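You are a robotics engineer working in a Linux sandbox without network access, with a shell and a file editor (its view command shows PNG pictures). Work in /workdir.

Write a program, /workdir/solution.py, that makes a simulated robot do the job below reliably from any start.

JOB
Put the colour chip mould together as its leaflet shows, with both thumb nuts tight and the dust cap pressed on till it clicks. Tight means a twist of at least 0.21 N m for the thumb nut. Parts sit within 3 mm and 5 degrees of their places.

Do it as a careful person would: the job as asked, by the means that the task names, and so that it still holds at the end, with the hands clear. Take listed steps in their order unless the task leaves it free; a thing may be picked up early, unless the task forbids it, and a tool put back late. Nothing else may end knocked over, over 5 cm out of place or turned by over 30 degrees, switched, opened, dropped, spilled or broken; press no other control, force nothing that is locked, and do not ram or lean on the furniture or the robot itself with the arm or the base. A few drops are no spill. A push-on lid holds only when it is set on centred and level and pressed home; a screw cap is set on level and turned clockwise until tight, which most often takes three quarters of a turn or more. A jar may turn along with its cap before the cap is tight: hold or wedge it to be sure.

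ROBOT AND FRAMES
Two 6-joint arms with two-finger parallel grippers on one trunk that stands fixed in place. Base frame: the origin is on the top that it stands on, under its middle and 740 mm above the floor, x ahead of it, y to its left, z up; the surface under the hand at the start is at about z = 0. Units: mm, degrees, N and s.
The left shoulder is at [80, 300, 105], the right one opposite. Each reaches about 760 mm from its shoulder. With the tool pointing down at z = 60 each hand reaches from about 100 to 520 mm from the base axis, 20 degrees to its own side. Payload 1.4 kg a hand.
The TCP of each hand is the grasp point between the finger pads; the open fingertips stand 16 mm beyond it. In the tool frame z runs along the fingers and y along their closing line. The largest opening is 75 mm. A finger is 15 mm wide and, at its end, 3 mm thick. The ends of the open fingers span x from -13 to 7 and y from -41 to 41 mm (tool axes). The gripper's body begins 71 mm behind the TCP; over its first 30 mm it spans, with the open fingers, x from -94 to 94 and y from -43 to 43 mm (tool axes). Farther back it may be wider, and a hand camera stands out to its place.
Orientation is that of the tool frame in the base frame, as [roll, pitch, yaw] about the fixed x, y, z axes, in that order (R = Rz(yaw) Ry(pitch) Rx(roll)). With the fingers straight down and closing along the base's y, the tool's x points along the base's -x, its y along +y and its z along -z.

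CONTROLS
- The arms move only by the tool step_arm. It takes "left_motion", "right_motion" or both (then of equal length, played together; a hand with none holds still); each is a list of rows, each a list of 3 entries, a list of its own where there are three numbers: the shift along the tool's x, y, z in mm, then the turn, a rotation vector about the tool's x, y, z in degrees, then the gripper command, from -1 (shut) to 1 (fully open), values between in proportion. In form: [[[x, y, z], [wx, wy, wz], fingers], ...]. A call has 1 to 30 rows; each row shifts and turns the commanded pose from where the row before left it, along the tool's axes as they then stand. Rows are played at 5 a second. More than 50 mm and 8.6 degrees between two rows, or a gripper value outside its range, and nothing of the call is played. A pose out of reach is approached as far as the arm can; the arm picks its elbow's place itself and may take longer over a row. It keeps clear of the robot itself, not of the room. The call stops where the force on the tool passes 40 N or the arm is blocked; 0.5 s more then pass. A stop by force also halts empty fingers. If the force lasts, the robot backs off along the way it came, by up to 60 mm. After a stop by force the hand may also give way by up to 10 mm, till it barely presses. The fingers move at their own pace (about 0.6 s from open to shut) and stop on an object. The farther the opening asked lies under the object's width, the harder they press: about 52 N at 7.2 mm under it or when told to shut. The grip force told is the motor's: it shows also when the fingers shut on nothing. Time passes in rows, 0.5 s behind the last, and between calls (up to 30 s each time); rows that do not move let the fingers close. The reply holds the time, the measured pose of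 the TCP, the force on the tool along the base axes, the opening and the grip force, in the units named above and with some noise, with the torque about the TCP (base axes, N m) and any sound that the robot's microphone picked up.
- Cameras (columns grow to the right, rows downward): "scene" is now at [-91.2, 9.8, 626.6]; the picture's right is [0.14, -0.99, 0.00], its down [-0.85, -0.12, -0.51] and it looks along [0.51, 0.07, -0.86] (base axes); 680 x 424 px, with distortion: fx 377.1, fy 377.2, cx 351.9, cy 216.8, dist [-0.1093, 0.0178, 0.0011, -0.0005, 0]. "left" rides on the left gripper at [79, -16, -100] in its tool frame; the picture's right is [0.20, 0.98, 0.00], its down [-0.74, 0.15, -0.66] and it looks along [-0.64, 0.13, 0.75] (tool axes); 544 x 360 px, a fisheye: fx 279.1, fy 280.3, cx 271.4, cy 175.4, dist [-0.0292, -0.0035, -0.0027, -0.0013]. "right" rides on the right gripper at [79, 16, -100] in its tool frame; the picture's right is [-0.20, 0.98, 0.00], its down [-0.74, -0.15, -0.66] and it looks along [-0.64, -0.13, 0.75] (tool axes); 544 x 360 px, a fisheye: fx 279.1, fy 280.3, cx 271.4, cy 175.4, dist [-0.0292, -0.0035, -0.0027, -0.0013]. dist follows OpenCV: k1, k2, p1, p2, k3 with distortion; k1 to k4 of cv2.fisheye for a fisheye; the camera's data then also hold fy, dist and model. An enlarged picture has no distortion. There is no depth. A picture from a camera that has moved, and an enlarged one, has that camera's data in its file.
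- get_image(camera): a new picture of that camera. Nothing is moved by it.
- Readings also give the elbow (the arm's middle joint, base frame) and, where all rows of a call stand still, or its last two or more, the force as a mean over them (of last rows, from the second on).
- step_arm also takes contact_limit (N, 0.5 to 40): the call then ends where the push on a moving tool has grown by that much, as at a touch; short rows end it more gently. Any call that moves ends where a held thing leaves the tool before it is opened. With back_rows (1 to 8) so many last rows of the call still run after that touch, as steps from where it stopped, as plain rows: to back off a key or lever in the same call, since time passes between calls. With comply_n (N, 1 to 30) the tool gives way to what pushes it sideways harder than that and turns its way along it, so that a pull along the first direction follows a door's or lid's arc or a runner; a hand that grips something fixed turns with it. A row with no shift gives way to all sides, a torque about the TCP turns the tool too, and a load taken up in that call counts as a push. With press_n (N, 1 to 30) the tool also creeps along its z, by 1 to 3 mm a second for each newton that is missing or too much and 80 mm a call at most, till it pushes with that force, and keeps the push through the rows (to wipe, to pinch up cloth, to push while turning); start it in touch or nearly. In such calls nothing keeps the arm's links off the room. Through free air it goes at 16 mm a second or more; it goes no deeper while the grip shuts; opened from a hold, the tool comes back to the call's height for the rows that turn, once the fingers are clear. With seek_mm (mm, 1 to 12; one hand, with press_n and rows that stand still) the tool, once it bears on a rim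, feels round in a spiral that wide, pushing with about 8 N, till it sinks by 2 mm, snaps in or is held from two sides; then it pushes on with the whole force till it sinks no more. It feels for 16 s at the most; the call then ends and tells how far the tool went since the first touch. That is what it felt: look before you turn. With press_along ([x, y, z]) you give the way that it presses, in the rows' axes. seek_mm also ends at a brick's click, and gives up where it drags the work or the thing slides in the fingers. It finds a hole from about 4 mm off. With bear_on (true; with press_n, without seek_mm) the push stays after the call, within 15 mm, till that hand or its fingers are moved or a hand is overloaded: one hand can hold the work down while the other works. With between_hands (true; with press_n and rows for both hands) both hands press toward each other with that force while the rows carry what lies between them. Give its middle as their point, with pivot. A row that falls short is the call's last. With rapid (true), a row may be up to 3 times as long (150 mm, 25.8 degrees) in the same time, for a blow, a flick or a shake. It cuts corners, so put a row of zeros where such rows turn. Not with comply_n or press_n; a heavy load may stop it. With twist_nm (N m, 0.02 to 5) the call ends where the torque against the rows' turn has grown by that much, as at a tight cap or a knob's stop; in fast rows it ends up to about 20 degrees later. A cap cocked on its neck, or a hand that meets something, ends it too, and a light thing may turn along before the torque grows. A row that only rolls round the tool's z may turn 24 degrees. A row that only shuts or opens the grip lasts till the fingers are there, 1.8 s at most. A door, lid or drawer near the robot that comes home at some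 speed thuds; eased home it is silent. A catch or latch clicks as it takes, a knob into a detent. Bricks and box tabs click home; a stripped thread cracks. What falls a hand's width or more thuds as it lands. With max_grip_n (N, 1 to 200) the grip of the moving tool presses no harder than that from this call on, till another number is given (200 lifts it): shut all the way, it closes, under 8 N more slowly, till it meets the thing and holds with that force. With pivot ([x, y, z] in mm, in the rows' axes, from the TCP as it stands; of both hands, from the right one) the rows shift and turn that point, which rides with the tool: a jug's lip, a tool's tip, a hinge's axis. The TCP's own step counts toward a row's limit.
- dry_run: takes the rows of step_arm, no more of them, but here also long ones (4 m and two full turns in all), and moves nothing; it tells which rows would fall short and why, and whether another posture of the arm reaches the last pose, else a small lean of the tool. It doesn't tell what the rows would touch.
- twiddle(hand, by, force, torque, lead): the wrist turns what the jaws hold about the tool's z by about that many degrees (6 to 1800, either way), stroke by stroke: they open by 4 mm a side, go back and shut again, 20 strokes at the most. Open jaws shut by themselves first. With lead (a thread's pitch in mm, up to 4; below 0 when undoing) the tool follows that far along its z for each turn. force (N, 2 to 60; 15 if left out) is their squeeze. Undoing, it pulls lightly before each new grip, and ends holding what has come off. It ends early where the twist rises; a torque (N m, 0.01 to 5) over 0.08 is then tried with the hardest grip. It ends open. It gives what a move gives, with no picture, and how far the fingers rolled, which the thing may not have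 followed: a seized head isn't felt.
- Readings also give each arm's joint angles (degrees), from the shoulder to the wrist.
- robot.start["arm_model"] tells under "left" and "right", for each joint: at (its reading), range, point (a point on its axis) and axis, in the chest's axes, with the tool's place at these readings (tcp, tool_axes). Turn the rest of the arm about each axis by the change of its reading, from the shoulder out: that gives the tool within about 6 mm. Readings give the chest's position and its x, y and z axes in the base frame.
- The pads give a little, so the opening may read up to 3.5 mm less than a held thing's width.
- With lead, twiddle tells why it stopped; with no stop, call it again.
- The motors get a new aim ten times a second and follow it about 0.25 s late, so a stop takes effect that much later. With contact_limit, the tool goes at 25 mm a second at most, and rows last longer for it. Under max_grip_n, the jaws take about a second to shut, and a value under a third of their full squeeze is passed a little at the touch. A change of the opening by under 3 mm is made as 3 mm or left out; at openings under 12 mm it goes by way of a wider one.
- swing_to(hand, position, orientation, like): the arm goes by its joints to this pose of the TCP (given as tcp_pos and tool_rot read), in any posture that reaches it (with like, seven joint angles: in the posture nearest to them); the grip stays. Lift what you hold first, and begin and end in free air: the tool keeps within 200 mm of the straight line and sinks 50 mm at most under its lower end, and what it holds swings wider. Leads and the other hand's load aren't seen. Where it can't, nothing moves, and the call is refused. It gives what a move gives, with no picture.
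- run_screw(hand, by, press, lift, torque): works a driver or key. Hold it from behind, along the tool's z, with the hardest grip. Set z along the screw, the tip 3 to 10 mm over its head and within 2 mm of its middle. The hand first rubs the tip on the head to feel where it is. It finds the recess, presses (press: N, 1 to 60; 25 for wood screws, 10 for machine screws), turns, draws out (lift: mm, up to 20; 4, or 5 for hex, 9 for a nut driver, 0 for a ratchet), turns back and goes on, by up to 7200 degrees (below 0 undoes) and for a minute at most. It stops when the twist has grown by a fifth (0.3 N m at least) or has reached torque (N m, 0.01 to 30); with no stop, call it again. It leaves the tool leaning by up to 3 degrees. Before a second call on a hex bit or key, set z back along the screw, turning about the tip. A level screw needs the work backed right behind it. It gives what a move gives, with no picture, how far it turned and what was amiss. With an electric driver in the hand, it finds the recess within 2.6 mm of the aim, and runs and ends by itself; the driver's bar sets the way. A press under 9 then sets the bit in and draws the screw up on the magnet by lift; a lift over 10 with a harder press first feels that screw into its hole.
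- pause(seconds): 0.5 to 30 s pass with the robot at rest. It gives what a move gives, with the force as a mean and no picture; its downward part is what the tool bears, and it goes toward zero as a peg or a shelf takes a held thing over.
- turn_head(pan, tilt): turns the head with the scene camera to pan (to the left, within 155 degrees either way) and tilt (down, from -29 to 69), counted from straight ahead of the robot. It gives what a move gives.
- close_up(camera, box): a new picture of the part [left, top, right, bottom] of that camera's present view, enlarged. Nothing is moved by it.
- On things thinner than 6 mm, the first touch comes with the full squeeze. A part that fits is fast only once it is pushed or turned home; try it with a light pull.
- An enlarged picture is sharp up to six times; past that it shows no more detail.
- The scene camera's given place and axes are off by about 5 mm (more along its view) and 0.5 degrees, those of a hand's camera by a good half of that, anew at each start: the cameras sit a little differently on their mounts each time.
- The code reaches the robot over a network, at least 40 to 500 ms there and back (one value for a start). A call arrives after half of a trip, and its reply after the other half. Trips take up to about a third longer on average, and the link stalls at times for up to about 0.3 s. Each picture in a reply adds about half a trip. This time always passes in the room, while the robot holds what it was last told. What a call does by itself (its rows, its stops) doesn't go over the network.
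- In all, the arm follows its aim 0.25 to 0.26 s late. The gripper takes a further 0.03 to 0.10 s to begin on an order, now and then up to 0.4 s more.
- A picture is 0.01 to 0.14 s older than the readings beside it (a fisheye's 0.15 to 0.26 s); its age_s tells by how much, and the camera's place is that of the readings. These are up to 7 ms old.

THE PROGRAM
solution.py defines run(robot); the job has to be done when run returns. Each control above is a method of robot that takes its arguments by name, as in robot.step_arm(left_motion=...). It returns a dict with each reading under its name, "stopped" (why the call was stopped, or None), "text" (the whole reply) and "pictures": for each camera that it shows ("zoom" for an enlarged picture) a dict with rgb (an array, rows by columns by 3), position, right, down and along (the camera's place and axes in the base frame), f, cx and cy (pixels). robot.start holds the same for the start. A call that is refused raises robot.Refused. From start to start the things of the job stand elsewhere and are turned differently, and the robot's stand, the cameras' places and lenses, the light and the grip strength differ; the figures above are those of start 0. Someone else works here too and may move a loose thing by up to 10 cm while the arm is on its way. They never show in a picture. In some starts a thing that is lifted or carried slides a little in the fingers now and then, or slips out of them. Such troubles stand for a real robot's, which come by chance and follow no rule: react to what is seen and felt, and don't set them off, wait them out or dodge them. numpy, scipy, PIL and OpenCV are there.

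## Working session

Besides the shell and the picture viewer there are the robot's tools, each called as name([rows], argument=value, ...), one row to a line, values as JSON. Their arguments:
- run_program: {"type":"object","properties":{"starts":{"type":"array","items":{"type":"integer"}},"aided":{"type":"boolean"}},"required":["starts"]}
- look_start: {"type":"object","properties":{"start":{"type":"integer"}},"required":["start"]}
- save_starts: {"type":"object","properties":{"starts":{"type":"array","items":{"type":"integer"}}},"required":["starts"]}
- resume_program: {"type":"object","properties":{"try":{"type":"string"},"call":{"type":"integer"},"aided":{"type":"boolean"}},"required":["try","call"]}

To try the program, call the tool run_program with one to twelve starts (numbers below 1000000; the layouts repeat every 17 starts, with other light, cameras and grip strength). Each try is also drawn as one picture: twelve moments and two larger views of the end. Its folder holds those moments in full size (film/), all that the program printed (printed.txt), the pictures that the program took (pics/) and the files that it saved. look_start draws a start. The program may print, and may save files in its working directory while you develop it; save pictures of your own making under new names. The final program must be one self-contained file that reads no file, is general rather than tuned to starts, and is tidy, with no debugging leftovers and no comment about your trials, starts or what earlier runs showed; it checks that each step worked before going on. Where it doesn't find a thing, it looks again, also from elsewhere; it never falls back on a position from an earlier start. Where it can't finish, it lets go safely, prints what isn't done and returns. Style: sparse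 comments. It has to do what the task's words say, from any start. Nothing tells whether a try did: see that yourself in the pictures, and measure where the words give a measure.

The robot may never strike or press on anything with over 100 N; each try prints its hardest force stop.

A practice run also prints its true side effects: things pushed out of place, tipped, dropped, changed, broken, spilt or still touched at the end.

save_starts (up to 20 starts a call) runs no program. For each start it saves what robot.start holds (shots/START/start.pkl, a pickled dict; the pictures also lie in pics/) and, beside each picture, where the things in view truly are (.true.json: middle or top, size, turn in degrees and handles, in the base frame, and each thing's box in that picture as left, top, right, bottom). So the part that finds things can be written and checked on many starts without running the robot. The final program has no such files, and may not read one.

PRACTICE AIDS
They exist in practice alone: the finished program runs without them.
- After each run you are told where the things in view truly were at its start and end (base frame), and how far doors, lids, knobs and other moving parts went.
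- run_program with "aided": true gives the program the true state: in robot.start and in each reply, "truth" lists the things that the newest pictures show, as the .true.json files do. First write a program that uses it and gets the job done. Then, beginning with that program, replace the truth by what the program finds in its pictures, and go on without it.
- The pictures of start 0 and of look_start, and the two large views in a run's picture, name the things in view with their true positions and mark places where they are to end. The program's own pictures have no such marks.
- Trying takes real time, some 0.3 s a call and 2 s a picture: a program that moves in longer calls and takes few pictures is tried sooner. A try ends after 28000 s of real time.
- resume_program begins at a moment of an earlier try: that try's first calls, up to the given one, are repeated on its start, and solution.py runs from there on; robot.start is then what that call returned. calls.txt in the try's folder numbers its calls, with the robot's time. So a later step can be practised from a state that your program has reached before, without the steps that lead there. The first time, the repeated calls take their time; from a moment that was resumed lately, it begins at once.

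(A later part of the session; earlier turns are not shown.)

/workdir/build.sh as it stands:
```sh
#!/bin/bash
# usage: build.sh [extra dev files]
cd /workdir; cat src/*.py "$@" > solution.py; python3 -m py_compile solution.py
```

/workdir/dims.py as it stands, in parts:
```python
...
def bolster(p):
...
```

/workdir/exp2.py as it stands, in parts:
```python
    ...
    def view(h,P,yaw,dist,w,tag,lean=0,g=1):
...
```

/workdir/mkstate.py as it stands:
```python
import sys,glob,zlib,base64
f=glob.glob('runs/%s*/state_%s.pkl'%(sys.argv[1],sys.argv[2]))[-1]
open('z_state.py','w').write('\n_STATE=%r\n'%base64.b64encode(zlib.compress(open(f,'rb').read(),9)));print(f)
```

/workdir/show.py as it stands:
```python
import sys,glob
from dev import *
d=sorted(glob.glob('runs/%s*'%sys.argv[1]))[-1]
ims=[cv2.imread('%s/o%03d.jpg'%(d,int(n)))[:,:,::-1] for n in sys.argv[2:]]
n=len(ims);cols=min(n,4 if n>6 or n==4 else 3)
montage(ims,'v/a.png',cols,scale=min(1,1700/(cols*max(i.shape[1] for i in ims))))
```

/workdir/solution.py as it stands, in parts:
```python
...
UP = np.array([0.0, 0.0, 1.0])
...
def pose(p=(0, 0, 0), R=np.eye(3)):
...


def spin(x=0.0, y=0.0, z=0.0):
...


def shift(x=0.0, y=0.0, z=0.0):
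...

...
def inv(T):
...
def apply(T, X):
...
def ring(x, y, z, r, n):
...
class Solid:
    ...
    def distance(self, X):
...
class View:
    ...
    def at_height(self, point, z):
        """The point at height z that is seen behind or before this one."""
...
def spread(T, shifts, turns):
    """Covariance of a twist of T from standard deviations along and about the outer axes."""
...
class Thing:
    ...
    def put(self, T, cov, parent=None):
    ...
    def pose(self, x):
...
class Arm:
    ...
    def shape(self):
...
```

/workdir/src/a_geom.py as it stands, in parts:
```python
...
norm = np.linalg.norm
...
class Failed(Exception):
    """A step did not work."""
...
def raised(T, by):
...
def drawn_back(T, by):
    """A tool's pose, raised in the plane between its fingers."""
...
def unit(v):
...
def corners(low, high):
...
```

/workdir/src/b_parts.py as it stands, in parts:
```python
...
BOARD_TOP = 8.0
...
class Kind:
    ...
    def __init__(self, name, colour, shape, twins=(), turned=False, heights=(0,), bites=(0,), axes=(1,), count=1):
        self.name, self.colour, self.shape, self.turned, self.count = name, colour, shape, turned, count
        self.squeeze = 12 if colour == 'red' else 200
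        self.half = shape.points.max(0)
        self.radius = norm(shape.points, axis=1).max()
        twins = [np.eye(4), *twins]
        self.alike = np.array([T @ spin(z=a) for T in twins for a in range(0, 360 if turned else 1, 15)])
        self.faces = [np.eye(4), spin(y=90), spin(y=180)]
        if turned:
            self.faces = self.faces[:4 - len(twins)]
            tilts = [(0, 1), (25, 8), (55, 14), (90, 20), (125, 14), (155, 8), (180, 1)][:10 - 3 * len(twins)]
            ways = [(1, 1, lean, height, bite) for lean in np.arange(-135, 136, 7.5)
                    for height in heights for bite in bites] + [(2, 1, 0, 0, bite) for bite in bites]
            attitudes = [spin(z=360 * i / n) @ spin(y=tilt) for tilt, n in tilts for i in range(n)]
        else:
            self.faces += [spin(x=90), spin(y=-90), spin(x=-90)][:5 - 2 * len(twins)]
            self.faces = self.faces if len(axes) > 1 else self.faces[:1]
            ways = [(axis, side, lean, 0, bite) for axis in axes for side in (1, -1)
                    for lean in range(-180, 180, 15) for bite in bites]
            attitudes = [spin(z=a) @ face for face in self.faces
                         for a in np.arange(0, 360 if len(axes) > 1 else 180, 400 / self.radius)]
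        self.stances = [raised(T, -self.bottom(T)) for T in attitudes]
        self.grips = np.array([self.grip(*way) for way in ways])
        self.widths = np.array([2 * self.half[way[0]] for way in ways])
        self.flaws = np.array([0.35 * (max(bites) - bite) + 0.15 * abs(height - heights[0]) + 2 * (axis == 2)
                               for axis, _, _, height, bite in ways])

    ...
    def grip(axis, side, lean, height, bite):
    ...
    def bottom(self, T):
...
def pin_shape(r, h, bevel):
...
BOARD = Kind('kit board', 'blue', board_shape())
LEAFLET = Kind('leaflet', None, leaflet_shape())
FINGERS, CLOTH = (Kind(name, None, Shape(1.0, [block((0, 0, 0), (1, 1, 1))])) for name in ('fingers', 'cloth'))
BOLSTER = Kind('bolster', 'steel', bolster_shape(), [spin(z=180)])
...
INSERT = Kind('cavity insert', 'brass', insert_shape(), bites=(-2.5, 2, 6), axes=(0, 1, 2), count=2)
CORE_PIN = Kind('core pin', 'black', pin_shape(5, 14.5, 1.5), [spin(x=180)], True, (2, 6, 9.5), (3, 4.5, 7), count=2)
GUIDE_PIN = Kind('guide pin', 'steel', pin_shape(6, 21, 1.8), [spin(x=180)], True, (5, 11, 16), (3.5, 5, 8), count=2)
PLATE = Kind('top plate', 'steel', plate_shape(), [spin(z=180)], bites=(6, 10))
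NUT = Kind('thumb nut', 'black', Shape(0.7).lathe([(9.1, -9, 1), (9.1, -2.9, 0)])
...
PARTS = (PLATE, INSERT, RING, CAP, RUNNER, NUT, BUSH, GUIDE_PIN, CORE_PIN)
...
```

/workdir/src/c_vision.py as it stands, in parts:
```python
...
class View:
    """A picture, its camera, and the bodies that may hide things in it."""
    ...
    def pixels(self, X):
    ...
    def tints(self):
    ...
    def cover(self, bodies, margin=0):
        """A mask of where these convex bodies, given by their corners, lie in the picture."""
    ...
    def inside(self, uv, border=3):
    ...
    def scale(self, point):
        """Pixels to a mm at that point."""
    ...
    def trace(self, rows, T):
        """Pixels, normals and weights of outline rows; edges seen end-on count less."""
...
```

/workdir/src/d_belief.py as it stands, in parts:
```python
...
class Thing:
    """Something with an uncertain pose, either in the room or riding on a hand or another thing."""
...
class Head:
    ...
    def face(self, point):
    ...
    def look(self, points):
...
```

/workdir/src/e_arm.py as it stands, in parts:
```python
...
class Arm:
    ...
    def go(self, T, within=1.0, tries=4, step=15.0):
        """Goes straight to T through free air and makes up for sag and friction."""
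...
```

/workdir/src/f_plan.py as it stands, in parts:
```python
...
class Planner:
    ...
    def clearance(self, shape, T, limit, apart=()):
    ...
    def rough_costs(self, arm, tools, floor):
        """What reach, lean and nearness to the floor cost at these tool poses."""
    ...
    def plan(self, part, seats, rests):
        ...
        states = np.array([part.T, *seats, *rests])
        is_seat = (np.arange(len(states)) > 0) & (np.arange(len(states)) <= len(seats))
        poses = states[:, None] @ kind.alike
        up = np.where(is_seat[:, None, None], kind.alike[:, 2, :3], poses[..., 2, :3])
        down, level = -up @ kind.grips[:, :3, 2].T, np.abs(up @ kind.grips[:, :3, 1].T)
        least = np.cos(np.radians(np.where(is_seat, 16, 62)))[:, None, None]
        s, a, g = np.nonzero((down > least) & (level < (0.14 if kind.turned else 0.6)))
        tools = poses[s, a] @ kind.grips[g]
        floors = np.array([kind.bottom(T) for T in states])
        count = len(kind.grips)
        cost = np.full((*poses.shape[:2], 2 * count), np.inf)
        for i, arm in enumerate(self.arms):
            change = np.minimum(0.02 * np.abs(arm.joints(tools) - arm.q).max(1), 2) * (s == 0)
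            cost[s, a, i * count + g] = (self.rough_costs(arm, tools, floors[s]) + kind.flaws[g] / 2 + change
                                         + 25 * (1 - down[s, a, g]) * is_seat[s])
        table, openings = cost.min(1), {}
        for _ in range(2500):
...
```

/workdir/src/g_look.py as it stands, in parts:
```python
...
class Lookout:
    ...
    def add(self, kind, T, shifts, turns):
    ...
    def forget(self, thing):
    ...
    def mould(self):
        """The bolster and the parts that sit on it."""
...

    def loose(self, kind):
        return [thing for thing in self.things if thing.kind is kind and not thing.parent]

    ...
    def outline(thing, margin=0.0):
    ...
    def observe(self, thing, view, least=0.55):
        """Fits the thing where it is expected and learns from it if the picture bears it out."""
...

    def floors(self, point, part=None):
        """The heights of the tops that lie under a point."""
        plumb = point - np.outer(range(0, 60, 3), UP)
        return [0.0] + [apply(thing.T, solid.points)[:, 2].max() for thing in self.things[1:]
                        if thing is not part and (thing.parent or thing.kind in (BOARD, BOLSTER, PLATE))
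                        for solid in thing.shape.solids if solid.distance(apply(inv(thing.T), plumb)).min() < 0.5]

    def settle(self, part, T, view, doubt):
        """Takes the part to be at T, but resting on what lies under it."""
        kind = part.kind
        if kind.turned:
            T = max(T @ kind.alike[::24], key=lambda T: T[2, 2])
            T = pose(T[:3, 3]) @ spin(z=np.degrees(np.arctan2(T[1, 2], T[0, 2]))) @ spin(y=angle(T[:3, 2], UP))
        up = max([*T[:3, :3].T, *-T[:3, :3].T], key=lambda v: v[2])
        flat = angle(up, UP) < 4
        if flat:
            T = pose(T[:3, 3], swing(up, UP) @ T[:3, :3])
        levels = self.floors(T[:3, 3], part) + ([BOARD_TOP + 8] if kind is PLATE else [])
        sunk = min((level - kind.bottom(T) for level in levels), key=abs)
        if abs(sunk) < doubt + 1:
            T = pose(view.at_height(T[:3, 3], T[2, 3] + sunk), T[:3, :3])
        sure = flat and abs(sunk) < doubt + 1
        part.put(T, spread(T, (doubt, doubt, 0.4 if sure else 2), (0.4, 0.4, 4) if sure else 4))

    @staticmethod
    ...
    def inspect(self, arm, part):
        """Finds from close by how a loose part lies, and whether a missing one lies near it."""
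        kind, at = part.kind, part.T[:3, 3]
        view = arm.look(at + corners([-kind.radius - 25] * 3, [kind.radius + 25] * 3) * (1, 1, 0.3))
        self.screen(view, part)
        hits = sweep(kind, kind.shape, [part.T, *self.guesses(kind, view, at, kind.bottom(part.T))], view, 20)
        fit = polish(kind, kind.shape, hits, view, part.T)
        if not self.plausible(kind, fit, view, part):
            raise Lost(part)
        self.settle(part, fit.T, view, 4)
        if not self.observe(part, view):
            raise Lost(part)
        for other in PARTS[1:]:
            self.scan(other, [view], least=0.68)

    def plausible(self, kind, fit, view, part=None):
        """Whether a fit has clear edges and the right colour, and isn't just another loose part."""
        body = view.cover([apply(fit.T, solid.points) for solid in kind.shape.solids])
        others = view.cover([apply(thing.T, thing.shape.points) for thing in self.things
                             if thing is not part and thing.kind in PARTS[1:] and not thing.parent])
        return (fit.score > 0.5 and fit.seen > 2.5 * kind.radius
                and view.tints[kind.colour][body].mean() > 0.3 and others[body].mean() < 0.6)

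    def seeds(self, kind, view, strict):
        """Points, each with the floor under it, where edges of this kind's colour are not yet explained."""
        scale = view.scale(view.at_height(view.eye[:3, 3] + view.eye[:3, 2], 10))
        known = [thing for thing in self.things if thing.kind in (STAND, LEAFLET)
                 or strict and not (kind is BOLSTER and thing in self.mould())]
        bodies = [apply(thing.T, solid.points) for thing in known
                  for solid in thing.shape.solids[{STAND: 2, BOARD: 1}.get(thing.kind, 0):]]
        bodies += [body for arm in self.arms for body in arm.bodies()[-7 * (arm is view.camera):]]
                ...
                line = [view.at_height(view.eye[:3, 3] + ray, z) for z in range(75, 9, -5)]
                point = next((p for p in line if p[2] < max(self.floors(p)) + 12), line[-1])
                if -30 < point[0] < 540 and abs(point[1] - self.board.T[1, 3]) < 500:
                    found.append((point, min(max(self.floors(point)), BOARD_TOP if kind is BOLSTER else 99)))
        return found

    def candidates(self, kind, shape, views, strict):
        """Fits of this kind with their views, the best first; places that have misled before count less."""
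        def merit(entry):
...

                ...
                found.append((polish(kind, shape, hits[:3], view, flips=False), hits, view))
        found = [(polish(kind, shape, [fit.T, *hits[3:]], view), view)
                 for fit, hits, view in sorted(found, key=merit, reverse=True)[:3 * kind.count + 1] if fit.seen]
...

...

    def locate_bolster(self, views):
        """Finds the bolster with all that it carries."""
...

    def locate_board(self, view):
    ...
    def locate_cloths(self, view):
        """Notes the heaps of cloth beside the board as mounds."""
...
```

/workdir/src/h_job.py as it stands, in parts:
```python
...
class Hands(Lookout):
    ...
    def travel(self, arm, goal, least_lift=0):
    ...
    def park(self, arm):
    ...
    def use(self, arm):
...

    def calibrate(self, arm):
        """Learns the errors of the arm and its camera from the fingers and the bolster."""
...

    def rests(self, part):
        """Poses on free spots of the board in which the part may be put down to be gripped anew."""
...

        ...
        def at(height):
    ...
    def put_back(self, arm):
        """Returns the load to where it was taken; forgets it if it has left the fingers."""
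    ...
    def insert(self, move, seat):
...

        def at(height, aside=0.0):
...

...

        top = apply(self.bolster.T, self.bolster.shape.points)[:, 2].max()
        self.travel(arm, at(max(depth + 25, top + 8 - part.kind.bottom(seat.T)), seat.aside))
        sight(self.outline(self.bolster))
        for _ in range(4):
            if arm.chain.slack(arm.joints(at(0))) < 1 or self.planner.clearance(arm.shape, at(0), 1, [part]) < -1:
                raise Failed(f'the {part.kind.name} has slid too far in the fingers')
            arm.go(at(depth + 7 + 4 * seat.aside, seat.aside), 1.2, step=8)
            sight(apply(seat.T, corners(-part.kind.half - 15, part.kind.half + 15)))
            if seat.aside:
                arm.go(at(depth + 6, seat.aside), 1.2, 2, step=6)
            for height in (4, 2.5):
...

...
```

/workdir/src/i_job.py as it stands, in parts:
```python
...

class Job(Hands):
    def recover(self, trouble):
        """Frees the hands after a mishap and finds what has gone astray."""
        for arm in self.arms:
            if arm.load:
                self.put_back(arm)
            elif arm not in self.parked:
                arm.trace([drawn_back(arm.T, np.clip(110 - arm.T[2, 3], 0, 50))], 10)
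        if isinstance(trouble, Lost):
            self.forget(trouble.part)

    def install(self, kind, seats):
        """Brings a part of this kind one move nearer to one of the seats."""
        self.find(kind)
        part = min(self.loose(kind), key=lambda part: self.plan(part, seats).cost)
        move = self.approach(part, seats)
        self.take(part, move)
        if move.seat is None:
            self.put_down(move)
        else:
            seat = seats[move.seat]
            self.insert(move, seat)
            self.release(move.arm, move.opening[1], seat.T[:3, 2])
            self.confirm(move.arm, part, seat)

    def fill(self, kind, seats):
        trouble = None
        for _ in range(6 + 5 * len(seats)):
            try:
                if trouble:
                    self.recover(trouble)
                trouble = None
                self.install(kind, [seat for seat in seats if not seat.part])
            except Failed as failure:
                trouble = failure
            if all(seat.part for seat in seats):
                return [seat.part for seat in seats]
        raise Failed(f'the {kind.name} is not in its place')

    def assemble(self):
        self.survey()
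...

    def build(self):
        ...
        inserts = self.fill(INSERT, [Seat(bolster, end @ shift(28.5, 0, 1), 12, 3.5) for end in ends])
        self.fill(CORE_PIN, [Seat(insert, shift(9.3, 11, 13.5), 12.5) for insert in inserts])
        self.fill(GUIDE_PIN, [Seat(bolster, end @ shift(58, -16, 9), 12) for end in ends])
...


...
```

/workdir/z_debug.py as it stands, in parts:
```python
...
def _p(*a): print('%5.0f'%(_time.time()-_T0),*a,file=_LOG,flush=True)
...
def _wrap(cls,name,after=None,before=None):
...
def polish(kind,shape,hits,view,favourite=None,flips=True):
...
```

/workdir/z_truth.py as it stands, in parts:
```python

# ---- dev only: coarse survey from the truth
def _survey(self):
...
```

```bash
cd /workdir && python3 - <<'E'
def sub(f,a,b):
    s=open(f).read(); assert s.count(a)==1,(f,a,s.count(a)); open(f,'w').write(s.replace(a,b))
sub('src/f_plan.py',"floors = np.array([kind.bottom(T) for T in states])","floors = np.array([kind.bottom(T) - 7 * (kind is PLATE) for T in states])")
sub('src/b_parts.py',"for lean in range(-180, 180, 15) for bite in bites]","for lean in (range(-180, 180, 15) if len(axes) > 1 else range(-28, 29, 4)) for bite in bites]")
sub('src/b_parts.py',"[spin(z=180)], bites=(6, 10))","[spin(z=180)], bites=(5, 10))")
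sub('src/b_parts.py',"pin_shape(5, 14.5, 1.5)","pin_shape(4.9, 14.5, 1.4)")
sub('src/b_parts.py',"pin_shape(6, 21, 1.8)","pin_shape(5.9, 21, 1.7)")
sub('src/g_look.py','''    def floors(self, point, part=None):
        """The heights of the tops that lie under a point."""
        plumb = point - np.outer(range(0, 60, 3), UP)
        return [0.0] + [apply(thing.T, solid.points)[:, 2].max() for thing in self.things[1:]
                        if thing is not part and (thing.parent or thing.kind in (BOARD, BOLSTER, PLATE))
                        for solid in thing.shape.solids if solid.distance(apply(inv(thing.T), plumb)).min() < 0.5]
''','''    def floor(self, point, part=None):
        """The height of the highest top that lies under a point."""
        plumb = point - np.outer(range(0, 60, 3), UP)
        return max((apply(thing.T, solid.points)[:, 2].max() for thing in self.things[1:]
                    if thing is not part and (thing.parent or thing.kind in (BOARD, BOLSTER, PLATE))
                    for solid in thing.shape.solids if solid.distance(apply(inv(thing.T), plumb)).min() < 0.5),
                   default=0.0)
''')
sub('src/g_look.py','''        levels = self.floors(T[:3, 3], part) + ([BOARD_TOP + 8] if kind is PLATE else [])
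        sunk = min((level - kind.bottom(T) for level in levels), key=abs)
        if abs(sunk) < doubt + 1:
            T = pose(view.at_height(T[:3, 3], T[2, 3] + sunk), T[:3, :3])
        sure = flat and abs(sunk) < doubt + 1
        part.put(T, spread(T, (doubt, doubt, 0.4 if sure else 2), (0.4, 0.4, 4) if sure else 4))
''','''        around = T[:3, 3] + ring(0, 0, 0, doubt + 4, 8)
        levels = [self.floor(point, part) for point in around] + [BOARD_TOP + 8] * (kind is PLATE)
        sunk = min((level - kind.bottom(T) for level in levels), key=abs)
        if abs(sunk) < doubt + 5:
            T = pose(view.at_height(T[:3, 3], T[2, 3] + sunk), T[:3, :3])
        sure = flat and abs(sunk) < doubt + 5 and (np.ptp(levels) < 2 or kind is PLATE)
        part.put(T, spread(T, (doubt, doubt, 0.4 if sure else 3), (0.4, 0.4, 4) if flat else 4))
''')
sub('src/g_look.py',"if p[2] < max(self.floors(p)) + 12)","if p[2] < self.floor(p) + 12)")
sub('src/g_look.py',"min(max(self.floors(point)), BOARD_TOP","min(self.floor(point), BOARD_TOP")
sub('src/i_job.py',"shift(9.3, 11, 13.5), 12.5)","shift(9.3, 11, 12), 14)")
E
cat > z_exp.py <<'E'

def _resumed(job):
    job.build()
    nut=job.done['thumb nut'][0]
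    _p('NUT',nut.local[:3,3])
E
python3 mkstate.py 013 328; ./build.sh z_truth.py z_debug.py z_exp.py z_state.py; ls -la solution.py; sed -n '325,331p' runs/013_start5/calls.txt | cut -c1-200
```

```text
runs/013_start5/state_328.pkl
-rw-r--r-- 1 agent agent 236919 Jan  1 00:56 solution.py
325 470.0 s step_arm
326 472.2 s step_arm
327 472.3 s close_up
328 472.7 s get_image
329 473.9 s step_arm
330 475.0 s step_arm
331 476.1 s step_arm
```

resume_program(try="013_start5", call=328, aided=true)

```text
start 5: the program crashed; ended at 560 s after 65 calls; force stops 0; side effects: none; picture: runs/014_start5/film.png
truly, at the start (base frame, mm): mould bolster middle [245.0, 15.0, 42.0], turned -90.0 degrees; cavity insert middle [325.0, 260.0, 21.0], turned 32.0 degrees; guide pin middle [438.0, 51.0, 29.0], turned -82.0 degrees; core pin middle [457.0, 313.0, 23.0], turned 85.0 degrees; cavity insert middle [331.0, 187.0, 21.0], turned -41.0 degrees; guide pin middle [450.0, 135.0, 29.0], turned -58.0 degrees; core pin middle [471.0, 221.0, 15.0], turned 32.0 degrees; runner block middle [89.0, 58.0, 13.0], turned -96.0 degrees; top plate middle [390.0, -5.0, 23.0], turned -90.0 degrees; sprue bush middle [299.0, -175.0, 25.0], turned -95.0 degrees; locating ring middle [394.0, -260.0, 14.0], turned -96.0 degrees; dust cap middle [311.0, -269.0, 16.0], turned -100.0 degrees; thumb nut middle [156.0, -70.0, 10.0], turned -94.0 degrees; thumb nut middle [213.0, -179.0, 17.0], turned -178.0 degrees; orange t-shirt middle [353.0, 464.0, 32.0], its own corners (two of the hem, then the upper outer ends) [[393.0, 417.0, 2.0], [353.0, 481.0, 1.0], [372.0, 575.0, 7.0], [422.0, 495.0, 13.0]], the middle of its top edge [374.0, 584.0, 4.0], 19% lying open;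 folded orange t-shirt middle [281.0, -428.0, 31.0], turned -89.0 degrees
truly, at the end (base frame, mm): mould bolster middle [245.0, 15.0, 42.0], turned -90.0 degrees; cavity insert middle [245.0, -13.0, 31.0], turned -90.0 degrees; guide pin middle [229.0, -43.0, 39.0], turned -92.0 degrees; core pin middle [234.0, 53.0, 43.0], turned 26.0 degrees; cavity insert middle [245.0, 44.0, 31.0], turned 90.0 degrees; guide pin middle [261.0, 73.0, 39.0], turned -128.0 degrees; core pin middle [255.0, -21.0, 43.0], turned -69.0 degrees; runner block middle [245.0, 16.0, 31.0], turned -90.0 degrees; top plate middle [392.0, -5.0, 23.0], turned -90.0 degrees; sprue bush middle [299.0, -175.0, 25.0], turned -95.0 degrees; locating ring middle [394.0, -260.0, 14.0], turned -96.0 degrees; dust cap middle [311.0, -269.0, 16.0], turned -100.0 degrees; thumb nut middle [155.0, -70.0, 10.0], turned -94.0 degrees; thumb nut middle [213.0, -179.0, 17.0], turned -178.0 degrees; blue kit board middle [315.0, 15.0, 12.0], turned -90.0 degrees; folded orange t-shirt middle [281.0, -428.0, 31.0], turned -89.0 degrees
Traceback (most recent call last):
  File "solution.py", line 1702, in run
    try: _resumed(job)
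         ~~~~~~~~^^^^^
  File "solution.py", line 1726, in _resumed
    job.build()
    ~~~~~~~~~^^
  File "solution.py", line 1575, in build
    plate, = self.fill(PLATE, [Seat(bolster, shift(z=21), 32.3)])
             ~~~~~~~~~^^^^^^^^^^^^^^^^^^^^^^^^^^^^^^^^^^^^^^^^^^^
  File "solution.py", line 1709, in _fill2
    _dump(s,'before '+kind.name);done[kind.name]=_fill(s,kind,seats);_dump(s,'after '+kind.name)
                                                 ~~~~~^^^^^^^^^^^^^^
  File "solution.py", line 1554, in fill
    self.recover(trouble)
    ~~~~~~~~~~~~^^^^^^^^^
  File "solution.py", line 1641, in g
    r=f(self,*a,**k)
  File "solution.py", line 1641, in g
    r=f(self,*a,**k)
  File "solution.py", line 1533, in recover
    self.forget(trouble.part)
    ~~~~~~~~~~~^^^^^^^^^^^^^^
  File "solution.py", line 1097, in forget
    self.things.remove(thing)
    ~~~~~~~~~~~~~~~~~~^^^^^^^
ValueError: list.remove(x): x not in list
```

```bash
cd /workdir && cut -c1-190 runs/014_start5/log.txt | head -60; python3 show.py 014 1 2 3 4 5 6 7 8
```

```text
  414 STATE before top plate 328
  414 plan top plate left cost 19.9 from [390.   -3.2  28.8] z [ 0.  -1.4 -9.9] to [245.3  16.6  56.8] z [-0.  -1.4 -9.9] seat 0 [64, 64]
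  414 plan top plate left cost 19.9 from [390.   -3.2  28.8] z [ 0.  -1.4 -9.9] to [245.3  16.6  56.8] z [-0.  -1.4 -9.9] seat 0 [64, 64]
  420   grip left 75 -> 75.0 0.1
  421   o1 polish top plate 0.91 [389.4  -3.9  17.9] axis [ 0.2 -0.  10. ]
  421   o2 top plate score 0.90 seen 532 sur 5 d [-0.3  1.7  2.7] [-0.1  0.2 -0. ] at [389.5  -4.   17.7]
  421 plan top plate left cost 20.0 from [389.4  -1.7  26. ] z [-0.1 -1.4 -9.9] to [245.3  17.   61.7] z [-0.  -1.4 -9.9] seat 0 [64, 64]
  422   grip left 64 -> 64.0 0.0
  423   go [389.6  -1.7  61. ] miss [-1.7 -1.1 -0.8] [0.2 0.  0.1] lag [0. 0. 0.]
  424   go [389.5  -1.7  45.3] miss [-1.3 -0.2 -0.3] [ 0.3 -0.1  0.1] lag [0. 0. 0.]
  425   o3 top plate score 0.89 seen 515 sur 2 d [0.4 0.4 0.4] [0.  0.4 0.1] at [389.7  -3.8  15.7]
  427   go [389.9  -1.5  30. ] miss [-0.1  0.5 -0.8] [ 0.  -0.2  0.2] lag [ 1.1  1.4 -4. ]
  428   go [389.9  -1.5  26. ] miss [0.1 0.  0. ] [-0.1 -0.4  0.2] lag [ 1.1  1.4 -4. ]
  431   grip left 0 -> 51.9 60.8
  436   go [390.1  -1.5  70.6] miss [ 0.1  0.1 -1.3] [ 0.7  0.6 -0. ] lag [ 2.6 -0.2  4.5]
  437   o4 top plate score 0.85 seen 486 sur 1 d [ 0.3 -0.2  0.7] [ 0.   0.4 -0.2] at [389.9  -4.1  59.6]
  437   held [-1.3  0.2  9.8] axis [ -8.1   0.4 -56.7]
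  443   o5 top plate score 0.84 seen 478 sur 0 d [-0.   0.2  0.2] [0.1 0.2 0. ] at [244.4  14.7 105.2]
  443   held [-1.2  0.2  9.7] axis [ -8.3   0.5 -56.7]
  443   o6 bolster score 0.00 seen 0 sur 0 d [0. 0. 0.] [0. 0. 0.] at [245.2  14.4  30. ]
  443   o7 bolster score 0.00 seen 0 sur 0 d [0. 0. 0.] [0. 0. 0.] at [245.2  14.4  30. ]
  443   o8 bolster score 0.00 seen 0 sur 0 d [0. 0. 0.] [0. 0. 0.] at [245.2  14.4  30. ]
  443 TROUBLE the bolster is not where it was call 347
  446   grip left 0 -> 51.9 60.3
  459   go [389.9  -1.5  45.6] miss [ 0.8 -0.6  2. ] [ 0.7  0.5 -0.1] lag [ 4.  -1.  10.4]
  474   grip left 61.9 -> 61.9 0.0
  475 plan top plate left cost 20.3 from [391.   -1.2  28.9] z [-0.2 -1.9 -9.8] to [245.2  17.7  61.5] z [-0.  -2.1 -9.8] seat 0 [64, 64]
  476 plan top plate left cost 20.3 from [391.   -1.2  28.9] z [-0.2 -1.9 -9.8] to [245.2  17.7  61.5] z [-0.  -2.1 -9.8] seat 0 [64, 64]
  477   grip left 75 -> 74.9 0.0
  478   o9 polish top plate 0.91 [389.9  -3.6  17.3] axis [ 0.2 -0.  10. ]
  479   o10 top plate score 0.90 seen 528 sur 4 d [-0.2  1.6  2.2] [-0.1  0.4 -0. ] at [390.   -3.7  17.2]
  479 plan top plate left cost 19.9 from [390.   -1.4  26. ] z [-0.1 -1.4 -9.9] to [245.2  16.6  61.7] z [-0.  -1.4 -9.9] seat 0 [64, 64]
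  480   grip left 64 -> 64.0 0.1
  481   go [390.2  -1.4  61. ] miss [-0.3  0.1  4.1] [-0.8 -0.4 -0.1] lag [0. 0. 0.]
  482   go [390.1  -1.4  45.2] miss [-0.2 -0.7  1.6] [-0.7 -0.3 -0.1] lag [-0.1  0.3 -2.8]
  483   o11 top plate score 0.89 seen 509 sur 3 d [-0.5 -0.9 -0.5] [ 0.2  0.4 -0.2] at [389.3  -4.8  14.7]
  485   go [389.9  -2.3  30. ] miss [-0.8  0.1 -0.5] [-0.3 -0.   0. ] lag [ 1.3  1.7 -2.7]
  488   go [389.9  -2.3  26. ] miss [-0.5  0.6 -2. ] [-0.2  0.1  0. ] lag [ 1.1  2.2 -0.9]
  490   grip left 0 -> 51.9 59.7
  493   go [390.8  -2.   68.8] miss [-0.1  0.1 -0.3] [ 0.6  0.5 -0.1] lag [2.  0.2 7.3]
  494   o12 top plate score 0.85 seen 485 sur 1 d [0.3 0.8 1.1] [-0.  -0.1  0.1] at [390.2  -3.7  61. ]
  494   held [-1.   0.2  7.8] axis [ -8.3  -0.1 -56.7]
  500   o13 top plate score 0.83 seen 474 sur 0 d [-0.   0.2  0.2] [0.1 0.1 0.1] at [244.   14.9 107.2]
  500   held [-0.9  0.2  7.6] axis [ -8.4   0.  -56.7]
  500   o14 bolster score 0.00 seen 0 sur 0 d [0. 0. 0.] [0. 0. 0.] at [245.2  14.1  30. ]
  500   o15 bolster score 0.00 seen 0 sur 0 d [0. 0. 0.] [0. 0. 0.] at [245.2  14.1  30. ]
  500   o16 bolster score 0.00 seen 0 sur 0 d [0. 0. 0.] [0. 0. 0.] at [245.2  14.1  30. ]
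  500 TROUBLE the bolster is not where it was call 381
  503   grip left 0 -> 51.9 60.5
  512   go [390.4  -2.   43.8] miss [0.4 0.8 1.6] [0.8 0.7 0.2] lag [ 3.9 -0.3 10.9]
  522   grip left 61.9 -> 61.9 0.0
```

View /workdir/v/a.png

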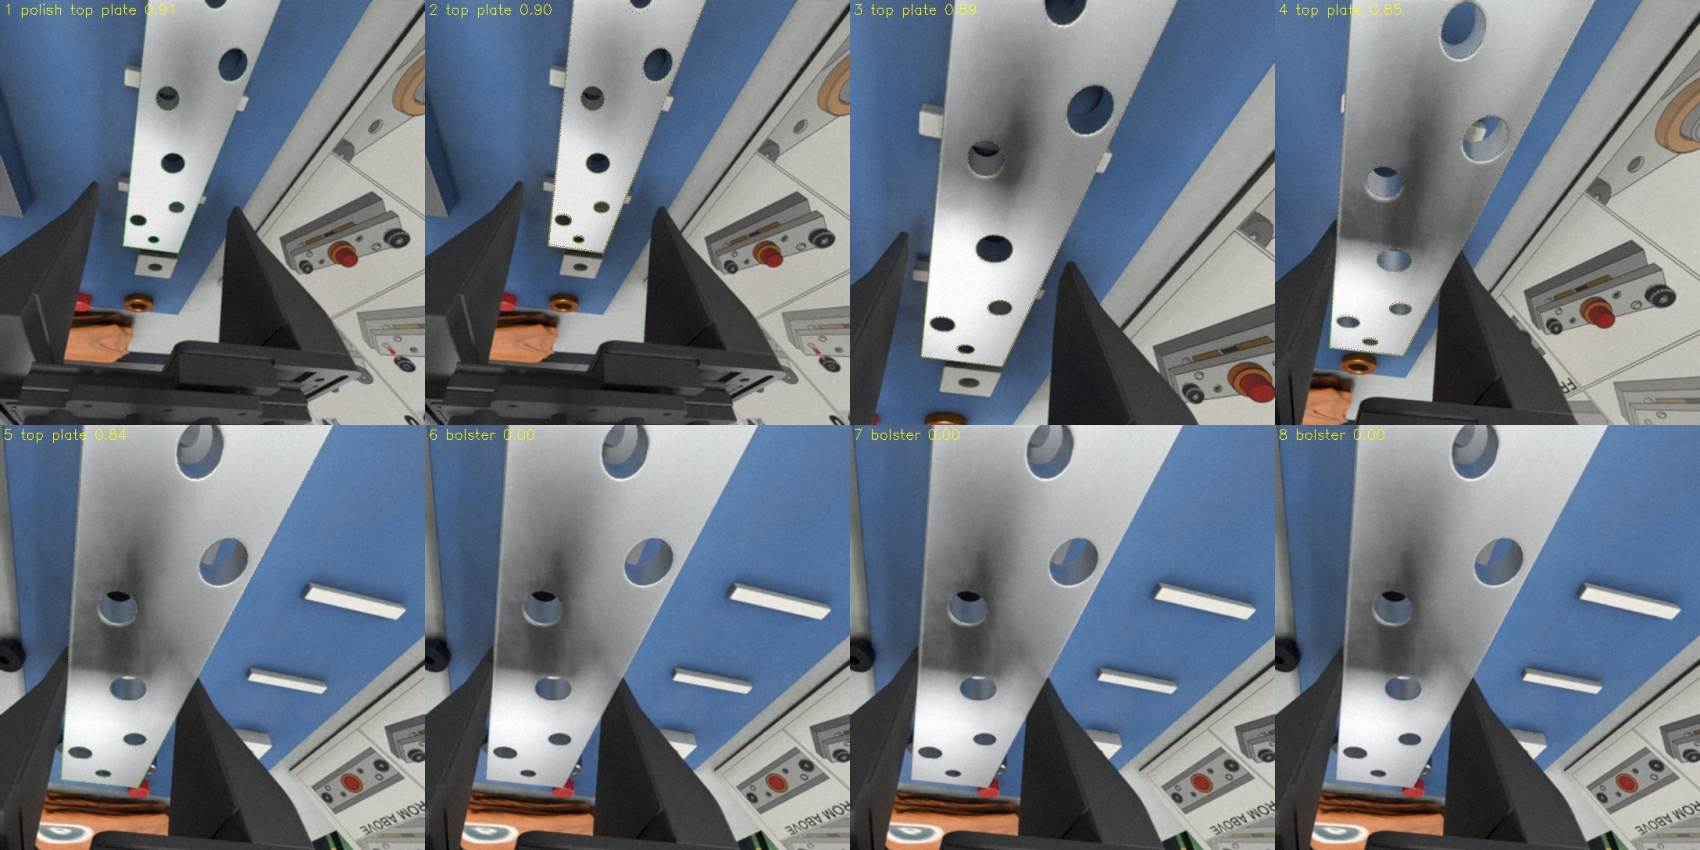

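```bash
cd /workdir && cat runs/008_start10/solution.py | tail -50
```

```text
        for i in range(1,n+1):
            B=ch[h].fk(qa+(qb-qa)*i/n)
            if i<n: B[2,3]=max(B[2,3],125)
            rows+=rows_between(cmd[h],B,g,45,8); cmd[h]=B
        rows.append([[0,0,0],[0,0,0],g])
        for i in range(0,len(rows),30):
            r=robot.step_arm(**{h+'_motion':rows[i:i+30]},**k)
            if r['stopped']: print(r['stopped'])
        last[h]=r
        return r
    def zoom(h,P,w,tag):
        r=last[h]
        u,v=project(S['pictures'][h],apply(inv(read_pose(r,h)@mount[h]),P))[0]
        u=np.clip(u,w,544-w);v=np.clip(v,w,360-w)
        z=robot.close_up(camera=h,box=[int(u-w),int(v-w),int(u+w),int(v+w)])
        log.append(dict(tag=tag,h=h,r={k:v for k,v in r.items() if k!='pictures'},pic=z['pictures']['zoom'],P=P,cmd=cmd[h]))
    th=S['truth']
    def at(n,i=0): return [t['centre'] for t in th if t['name']==n][i]
    by=at('top plate')[1]+20
    def park(h):
        s=1 if h=='left' else -1
        dy=np.clip(by+s*500-s*300,-300,300); a=np.degrees(np.arcsin(dy/330))
        return tool([60+330*np.cos(np.radians(a)),s*300+dy,190],a,-20)
    for h in cmd: go(h,park(h))
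    robot.turn_head(pan=float(np.degrees(np.arctan2(by,380))),tilt=60)
    p=robot.get_image(camera='scene')['pictures']['scene']; log.append(dict(tag='scene',pic=p))
    for x in(130,390):
        for y in(-250,0,250):
            c=np.array([[x+a,by+y+b,z] for a in(-130,130) for b in(-135,135) for z in(0,50)])
            uv=project(p,apply(inv(cam_pose(p)),c)); lo=np.clip(uv.min(0),0,[680,424]);hi=np.clip(uv.max(0),0,[680,424])
            z=robot.close_up(camera='scene',box=[int(lo[0]),int(lo[1]),int(hi[0]),int(hi[1])])
            log.append(dict(tag='tile',pic=z['pictures']['zoom']))
    rng=np.random.default_rng(int(abs(at('dust cap')[0])) if any(t['name']=='dust cap' for t in th) else 0)
    for h in cmd:
        s=1 if h=='left' else -1
        T=tool([270,by+s*190,120],0,0)
        if NV:
          for g in(1,0,-1):
            go(h,T,g); go(h,T,g); zoom(h,apply(T,[0,0,0]),110,'own')
        n=0
        while n<NV:
            name=['mould bolster','mould bolster','top plate'][n%3]; P=np.array(at(name)); P[2]=30
            T=tool([0,0,0],rng.uniform(-180,180),0)@pose(rv([rng.normal()*8,rng.uniform(-25,40) if n%2 else 0,0])); c=T@mount[h]
            dirn=T[:3,:3]@np.array([-.42,0,.9])
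            T[:3,3]=P-dirn*rng.uniform(215,250)-c[:3,3]
            pts=apply(T,[[0,0,16],[-94,40,-70],[-94,-40,-70],[94,0,-100]])
            if ch[h].margin(T)<4 or pts[:,2].min()<100 or (pts[:,0]-pts[:,2]*.3).max()>455: continue
            go(h,T); zoom(h,P,140,name); n+=1
        if NV: go(h,park(h))
    pickle.dump(dict(log=log,start=S),open('log.pkl','wb'))
```

View /workdir/v/s0.png

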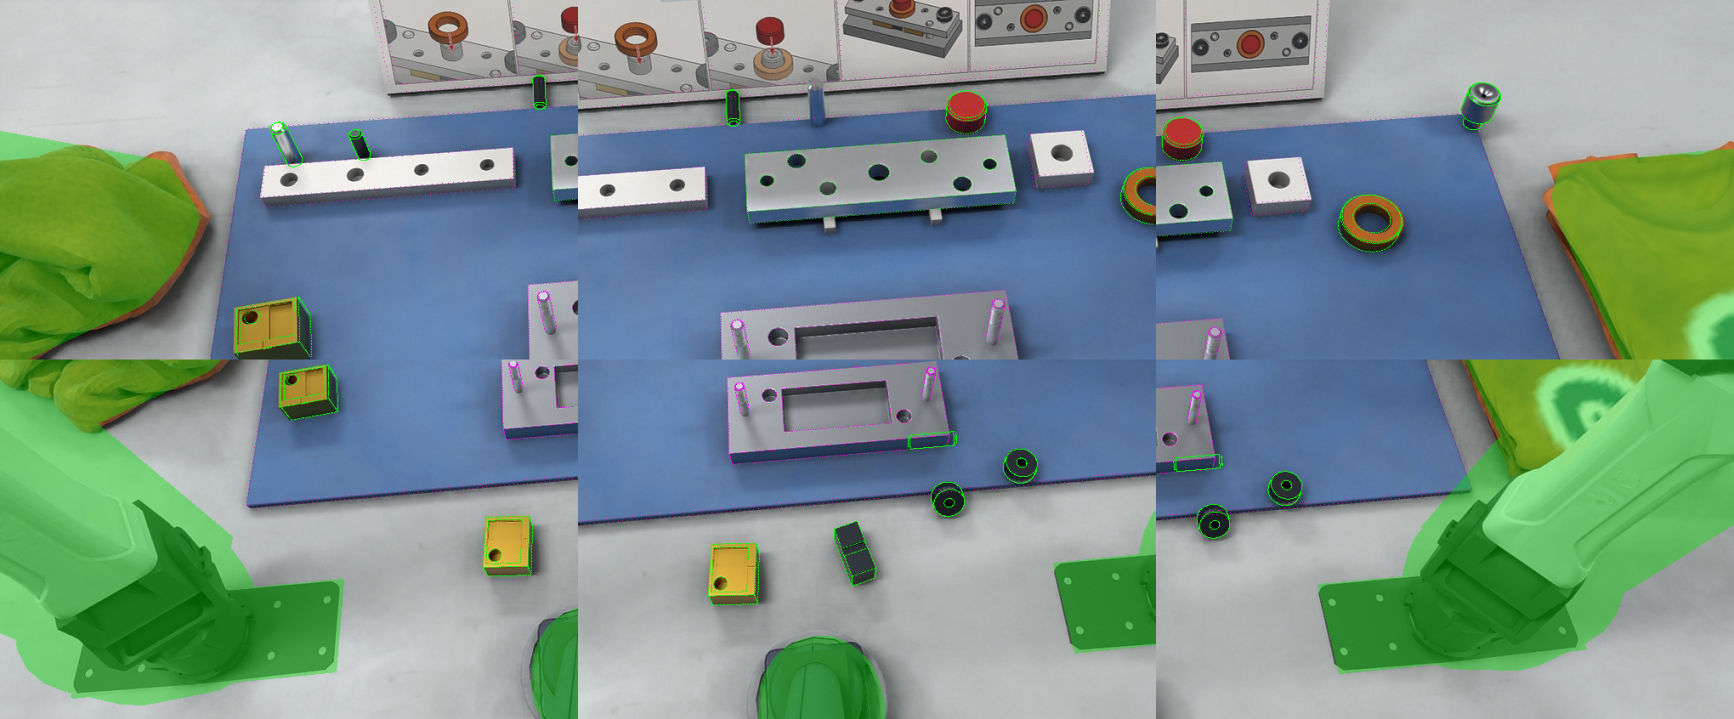

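```bash
cd /workdir && cat > ed.py <<'E'
def sub(f,a,b):
    f='src/'+f if not f.startswith('z_') else f
    s=open(f).read(); assert s.count(a)==1,(f,a[:80],s.count(a)); open(f,'w').write(s.replace(a,b))
def between(f,a,b,new):
    f='src/'+f if not f.startswith('z_') else f
    s=open(f).read(); assert s.count(a)==1,(f,a,s.count(a)); i=s.index(a); j=s.index(b,i+1) if b else len(s); open(f,'w').write(s[:i]+new+s[j:])
E
python3 - <<'E'
from ed import *
sub('g_look.py','''        around = T[:3, 3] + ring(0, 0, 0, doubt + 4, 8)
        levels = [self.floor(point, part) for point in around] + [BOARD_TOP + 8] * (kind is PLATE)
''','''        levels = [self.floor(point, part) for point in T[:3, 3] + ring(0, 0, 0, doubt + 4, 8)]
        if kind is PLATE:
            levels = [max(self.floor(apply(T, (x, 0, 0)), part) for x in range(-70, 71, 5))]
''')
sub('g_look.py','''        sure = flat and abs(sunk) < doubt + 5 and (np.ptp(levels) < 2 or kind is PLATE)
        part.put(T, spread(T, (doubt, doubt, 0.4 if sure else 3), (0.4, 0.4, 4) if flat else 4))
''','''        sure = flat and abs(sunk) < doubt + 5 and np.ptp(levels) < 2
        part.put(T, spread(T, (doubt, doubt, 0.6 if sure else 4), (0.4, 0.4, 4) if flat else 4))
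''')
between('g_look.py','    def plausible(','    def seeds(','''    def plausible(self, kind, fit, view, others):
        """Whether a fit has clear edges and the right colour, and isn't just one of the others."""
        body = view.cover([apply(fit.T, solid.points) for solid in kind.shape.solids])
        taken = view.cover([apply(thing.T, solid.points) for thing in others
                            for solid in thing.shape.solids[thing is self.board:]])
        return (fit.score > 0.5 and fit.seen > 2.5 * kind.radius
                and view.tints[kind.colour][body].mean() > 0.3 and taken[body].mean() < 0.6)

''')
sub('g_look.py',"if not self.plausible(kind, fit, view, part):","if not self.plausible(kind, fit, view, [other for other in self.loose(*PARTS[1:]) if other is not part]):")
sub('g_look.py','''    def loose(self, kind):
        return [thing for thing in self.things if thing.kind is kind and not thing.parent]''','''    def loose(self, *kinds):
        return [thing for thing in self.things if thing.kind in kinds and not thing.parent]

    def missing(self, kind):
        return kind.count - sum(thing.kind is kind for thing in self.things)''')
between('g_look.py','        found = [(polish(kind, shape, [fit.T, *hits[3:]], view), view)','    def locate_bolster(','''        best = []
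        for fit, hits, view in sorted(found, key=merit, reverse=True):
            near = 0.6 * kind.radius * view.scale(fit.T[:3, 3])
            if fit.seen and len(best) < 2 * kind.count + 2 and all(
                    norm(np.diff(view.pixels([fit.T[:3, 3], other.T[:3, 3]]), axis=0)) > near for other, _ in best):
                best.append((polish(kind, shape, [fit.T, *hits[3:]], view), view))
        return [entry for entry in sorted(best, key=merit, reverse=True) if merit(entry) > 0]

    def scan(self, kind, views, strict=True, least=0.56):
        """Adds the missing parts of this kind that the views show; unless strict, also on or before other things."""
        for fit, view in self.candidates(kind, kind.shape, views, strict) if self.missing(kind) else ():
            others = self.loose(*PARTS[1:]) + (self.loose(BOARD, PLATE) + self.mould() if strict else [])
            if self.missing(kind) and fit.score > least and self.plausible(kind, fit, view, others):
                part = self.add(kind, fit.T, 0, 0)
                self.settle(part, fit.T, view, 10)
                self.observe(part, view, 0.5)

    def tiles(self):
        """Close-ups from the head that cover the table round the board."""
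        return [self.head.look(apply(self.board.T, corners((-130, -140, 0), (130, 140, 50)) + (x, y, 0)))
                for x in (-185, 75) for y in (-260, 0, 260)]

    def scan_closely(self, kinds, tiles, strict=True):
        """Scans the sharpest close-ups of all that the tiles leave unexplained."""
        views = []
        for point, _ in [seed for kind in kinds for tile in tiles for seed in self.seeds(kind, tile, strict)]:
            if not any(view.inside(view.pixels(point), 90).all() for view in views):
                views.append(self.head.look([point]))
        for kind in kinds:
            self.scan(kind, tiles if kind is PLATE else views, strict)

''')
between('h_job.py','    def calibrate(','    def rests(','''    def peer(self, arm, point, yaw=0, lean=0, roll=0):
        """Brings the arm's camera over the point; tells whether it could."""
        heading = np.degrees(np.arctan2(*(point - arm.chain.point[0])[1::-1]))
        for outward in (0, 10, 20, 30, 40, -15, -30):
            R = (spin(z=heading) @ spin(y=-outward) @ spin(z=yaw) @ spin(y=180 + lean) @ spin(x=roll))
            T = pose(point - apply(R, arm.seat[:3, 3] + (230 + outward) * unit(np.array([-0.42, 0, 0.9])))) @ R
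            T = raised(T, max(0, 105 - apply(T, arm.shape.points)[:, 2].min()))
            if np.isfinite(self.planner.rough_costs(arm, T[None], 0)) and self.planner.clearance(arm.shape, T, 30) > 20:
                self.use(arm)
                self.travel(arm, T)
                return True
        return False

    def calibrate(self, arm):
        """Learns the errors of the arm and its camera from the fingers and the bolster."""
        fingers = Thing(self.belief, FINGERS, arm.T, np.zeros((6, 6)))
        fingers.put(arm.T, np.zeros((6, 6)), arm)
        for *attitude, opening in ((0, 0, 0, 70), (60, 15, -8, 40), (10, -22, 8, 15), (-60, 5, 8, 55)):
            arm.grip(opening)
            if self.peer(arm, self.bolster.T[:3, 3], *attitude):
                view = arm.look(np.r_[self.outline(self.bolster), apply(arm.T, [(0, 0, -25)])])
                fingers.shape = arm.shape
                self.observe(fingers, view, 0.45)
                self.observe(self.bolster, view)

''')
sub('h_job.py','''        top = apply(self.bolster.T, self.bolster.shape.points)[:, 2].max()
        self.travel(arm, at(max(depth + 25, top + 8 - part.kind.bottom(seat.T)), seat.aside))
''','''        top = apply(self.bolster.T, self.bolster.shape.points)[:, 2].max()
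        peek = shift(y=45 * arm.side * (part.kind is PLATE))
        self.travel(arm, at(max(depth + 25, top + 8 - part.kind.bottom(seat.T)), seat.aside) @ peek)
''')
sub('h_job.py',"arm.go(at(depth + 7 + 4 * seat.aside, seat.aside), 1.2, step=8)","arm.go(at(depth + 7 + 4 * seat.aside, seat.aside) @ peek, 1.2, step=8)")
sub('h_job.py',"            if seat.aside:\n","            if seat.aside or part.kind is PLATE:\n")
between('i_job.py','class Job(Hands):','    def install(','''class Job(Hands):
    def overview(self):
        """Parks the arms and turns the head to the board."""
        for arm in self.arms:
            self.park(arm)
        return self.head.face(self.board.T[:3, 3])

    def survey(self):
        view = View(self.head.lens, self.head)
        for y in (0, 400, -400, None):
            if self.locate_board(view):
                break
            if y is None:
                raise Failed('the kit board is not in sight')
            view = self.head.face((300, y))
        view = self.overview()
        self.locate_board(view)
        self.observe(self.board, view, 0.45)
        self.observe(self.add(LEAFLET, self.board.T @ shift(182, 0, 2), (8, 25, 0), (0, 0, 3)), view, 0.45)
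        self.locate_cloths(view)
        tiles = self.find_bolster()
        self.scan(PLATE, tiles)
        self.scan_closely(PARTS[1:], tiles)

    def find_bolster(self):
        for pan in (0, 120, -120):
            self.overview()
            self.head.face(self.board.T[:3, 3] + (0, pan, 0))
            tiles = self.tiles()
            if self.locate_bolster(tiles):
                return tiles
        raise Failed('the bolster is not in sight')

    def find(self, kind):
        """Looks with the head, then with the hands, till a loose part of this kind is known."""
        for strict in (True, False):
            if not self.loose(kind):
                self.overview()
                self.scan_closely([kind], self.tiles(), strict)
        for y in (0, 170, 340, -170, -340):
            for x in (130, -40, -210):
                point = apply(self.board.T, (x, y, BOARD_TOP))
                arm = self.arms[int(point[1] < 0)]
                if not self.loose(kind) and self.peer(arm, point):
                    self.scan(kind, [arm.look(point + corners([-110, -110, 0], [110, 110, 30]))], False, 0.62)
        if not self.loose(kind):
            raise Failed(f'no {kind.name} is in sight')

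    def recover(self, trouble):
        """Frees the hands after a mishap and finds what has gone astray."""
        for arm in self.arms:
            if arm.load:
                self.put_back(arm)
            elif arm not in self.parked:
                arm.trace([drawn_back(arm.T, np.clip(110 - arm.T[2, 3], 0, 50))], 10)
        if isinstance(trouble, Lost) and trouble.part is self.bolster:
            self.find_bolster()
        elif isinstance(trouble, Lost) and trouble.part in self.things:
            self.forget(trouble.part)

''')
between('z_truth.py','# ---- dev only: coarse','_push=','# ---- dev only: lenient seats\n')
E
cat >> z_debug.py <<'E'
def _truthcheck(r,s):
    th=[t for t in s.robot.get_image(camera='scene').get('truth',[]) if 'centre' in t]
    tb=[t for t in th if 'bolster' in t['name']]
    out='SURVEY missing %s'%[k.name for k in PARTS if s.missing(k)]
    if tb:
        off=s.bolster.T[:3,3]-(np.array(tb[0]['centre'])-(0,0,12));out+=' off %s'%off
        for p in s.loose(*PARTS):
            d=min([norm(p.T[:3,3]-off-t['centre']) for t in th if t['name']==p.kind.name]+[999])
            if d>15: out+=' FALSE %s %s'%(p.kind.name,p.T[:3,3])
    _p(out)
_wrap(Job,'survey',_truthcheck)
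def _scanned(r,s,kind,views,*a,**k):
    if views and isinstance(views[0].camera,Head): _p('scan',kind.name,len(views),[p.T[:3,3].round().tolist() for p in s.loose(kind)])
_wrap(Lookout,'scan',_scanned)
E
./build.sh z_truth.py z_debug.py z_exp.py
```

```text
(no output)
```

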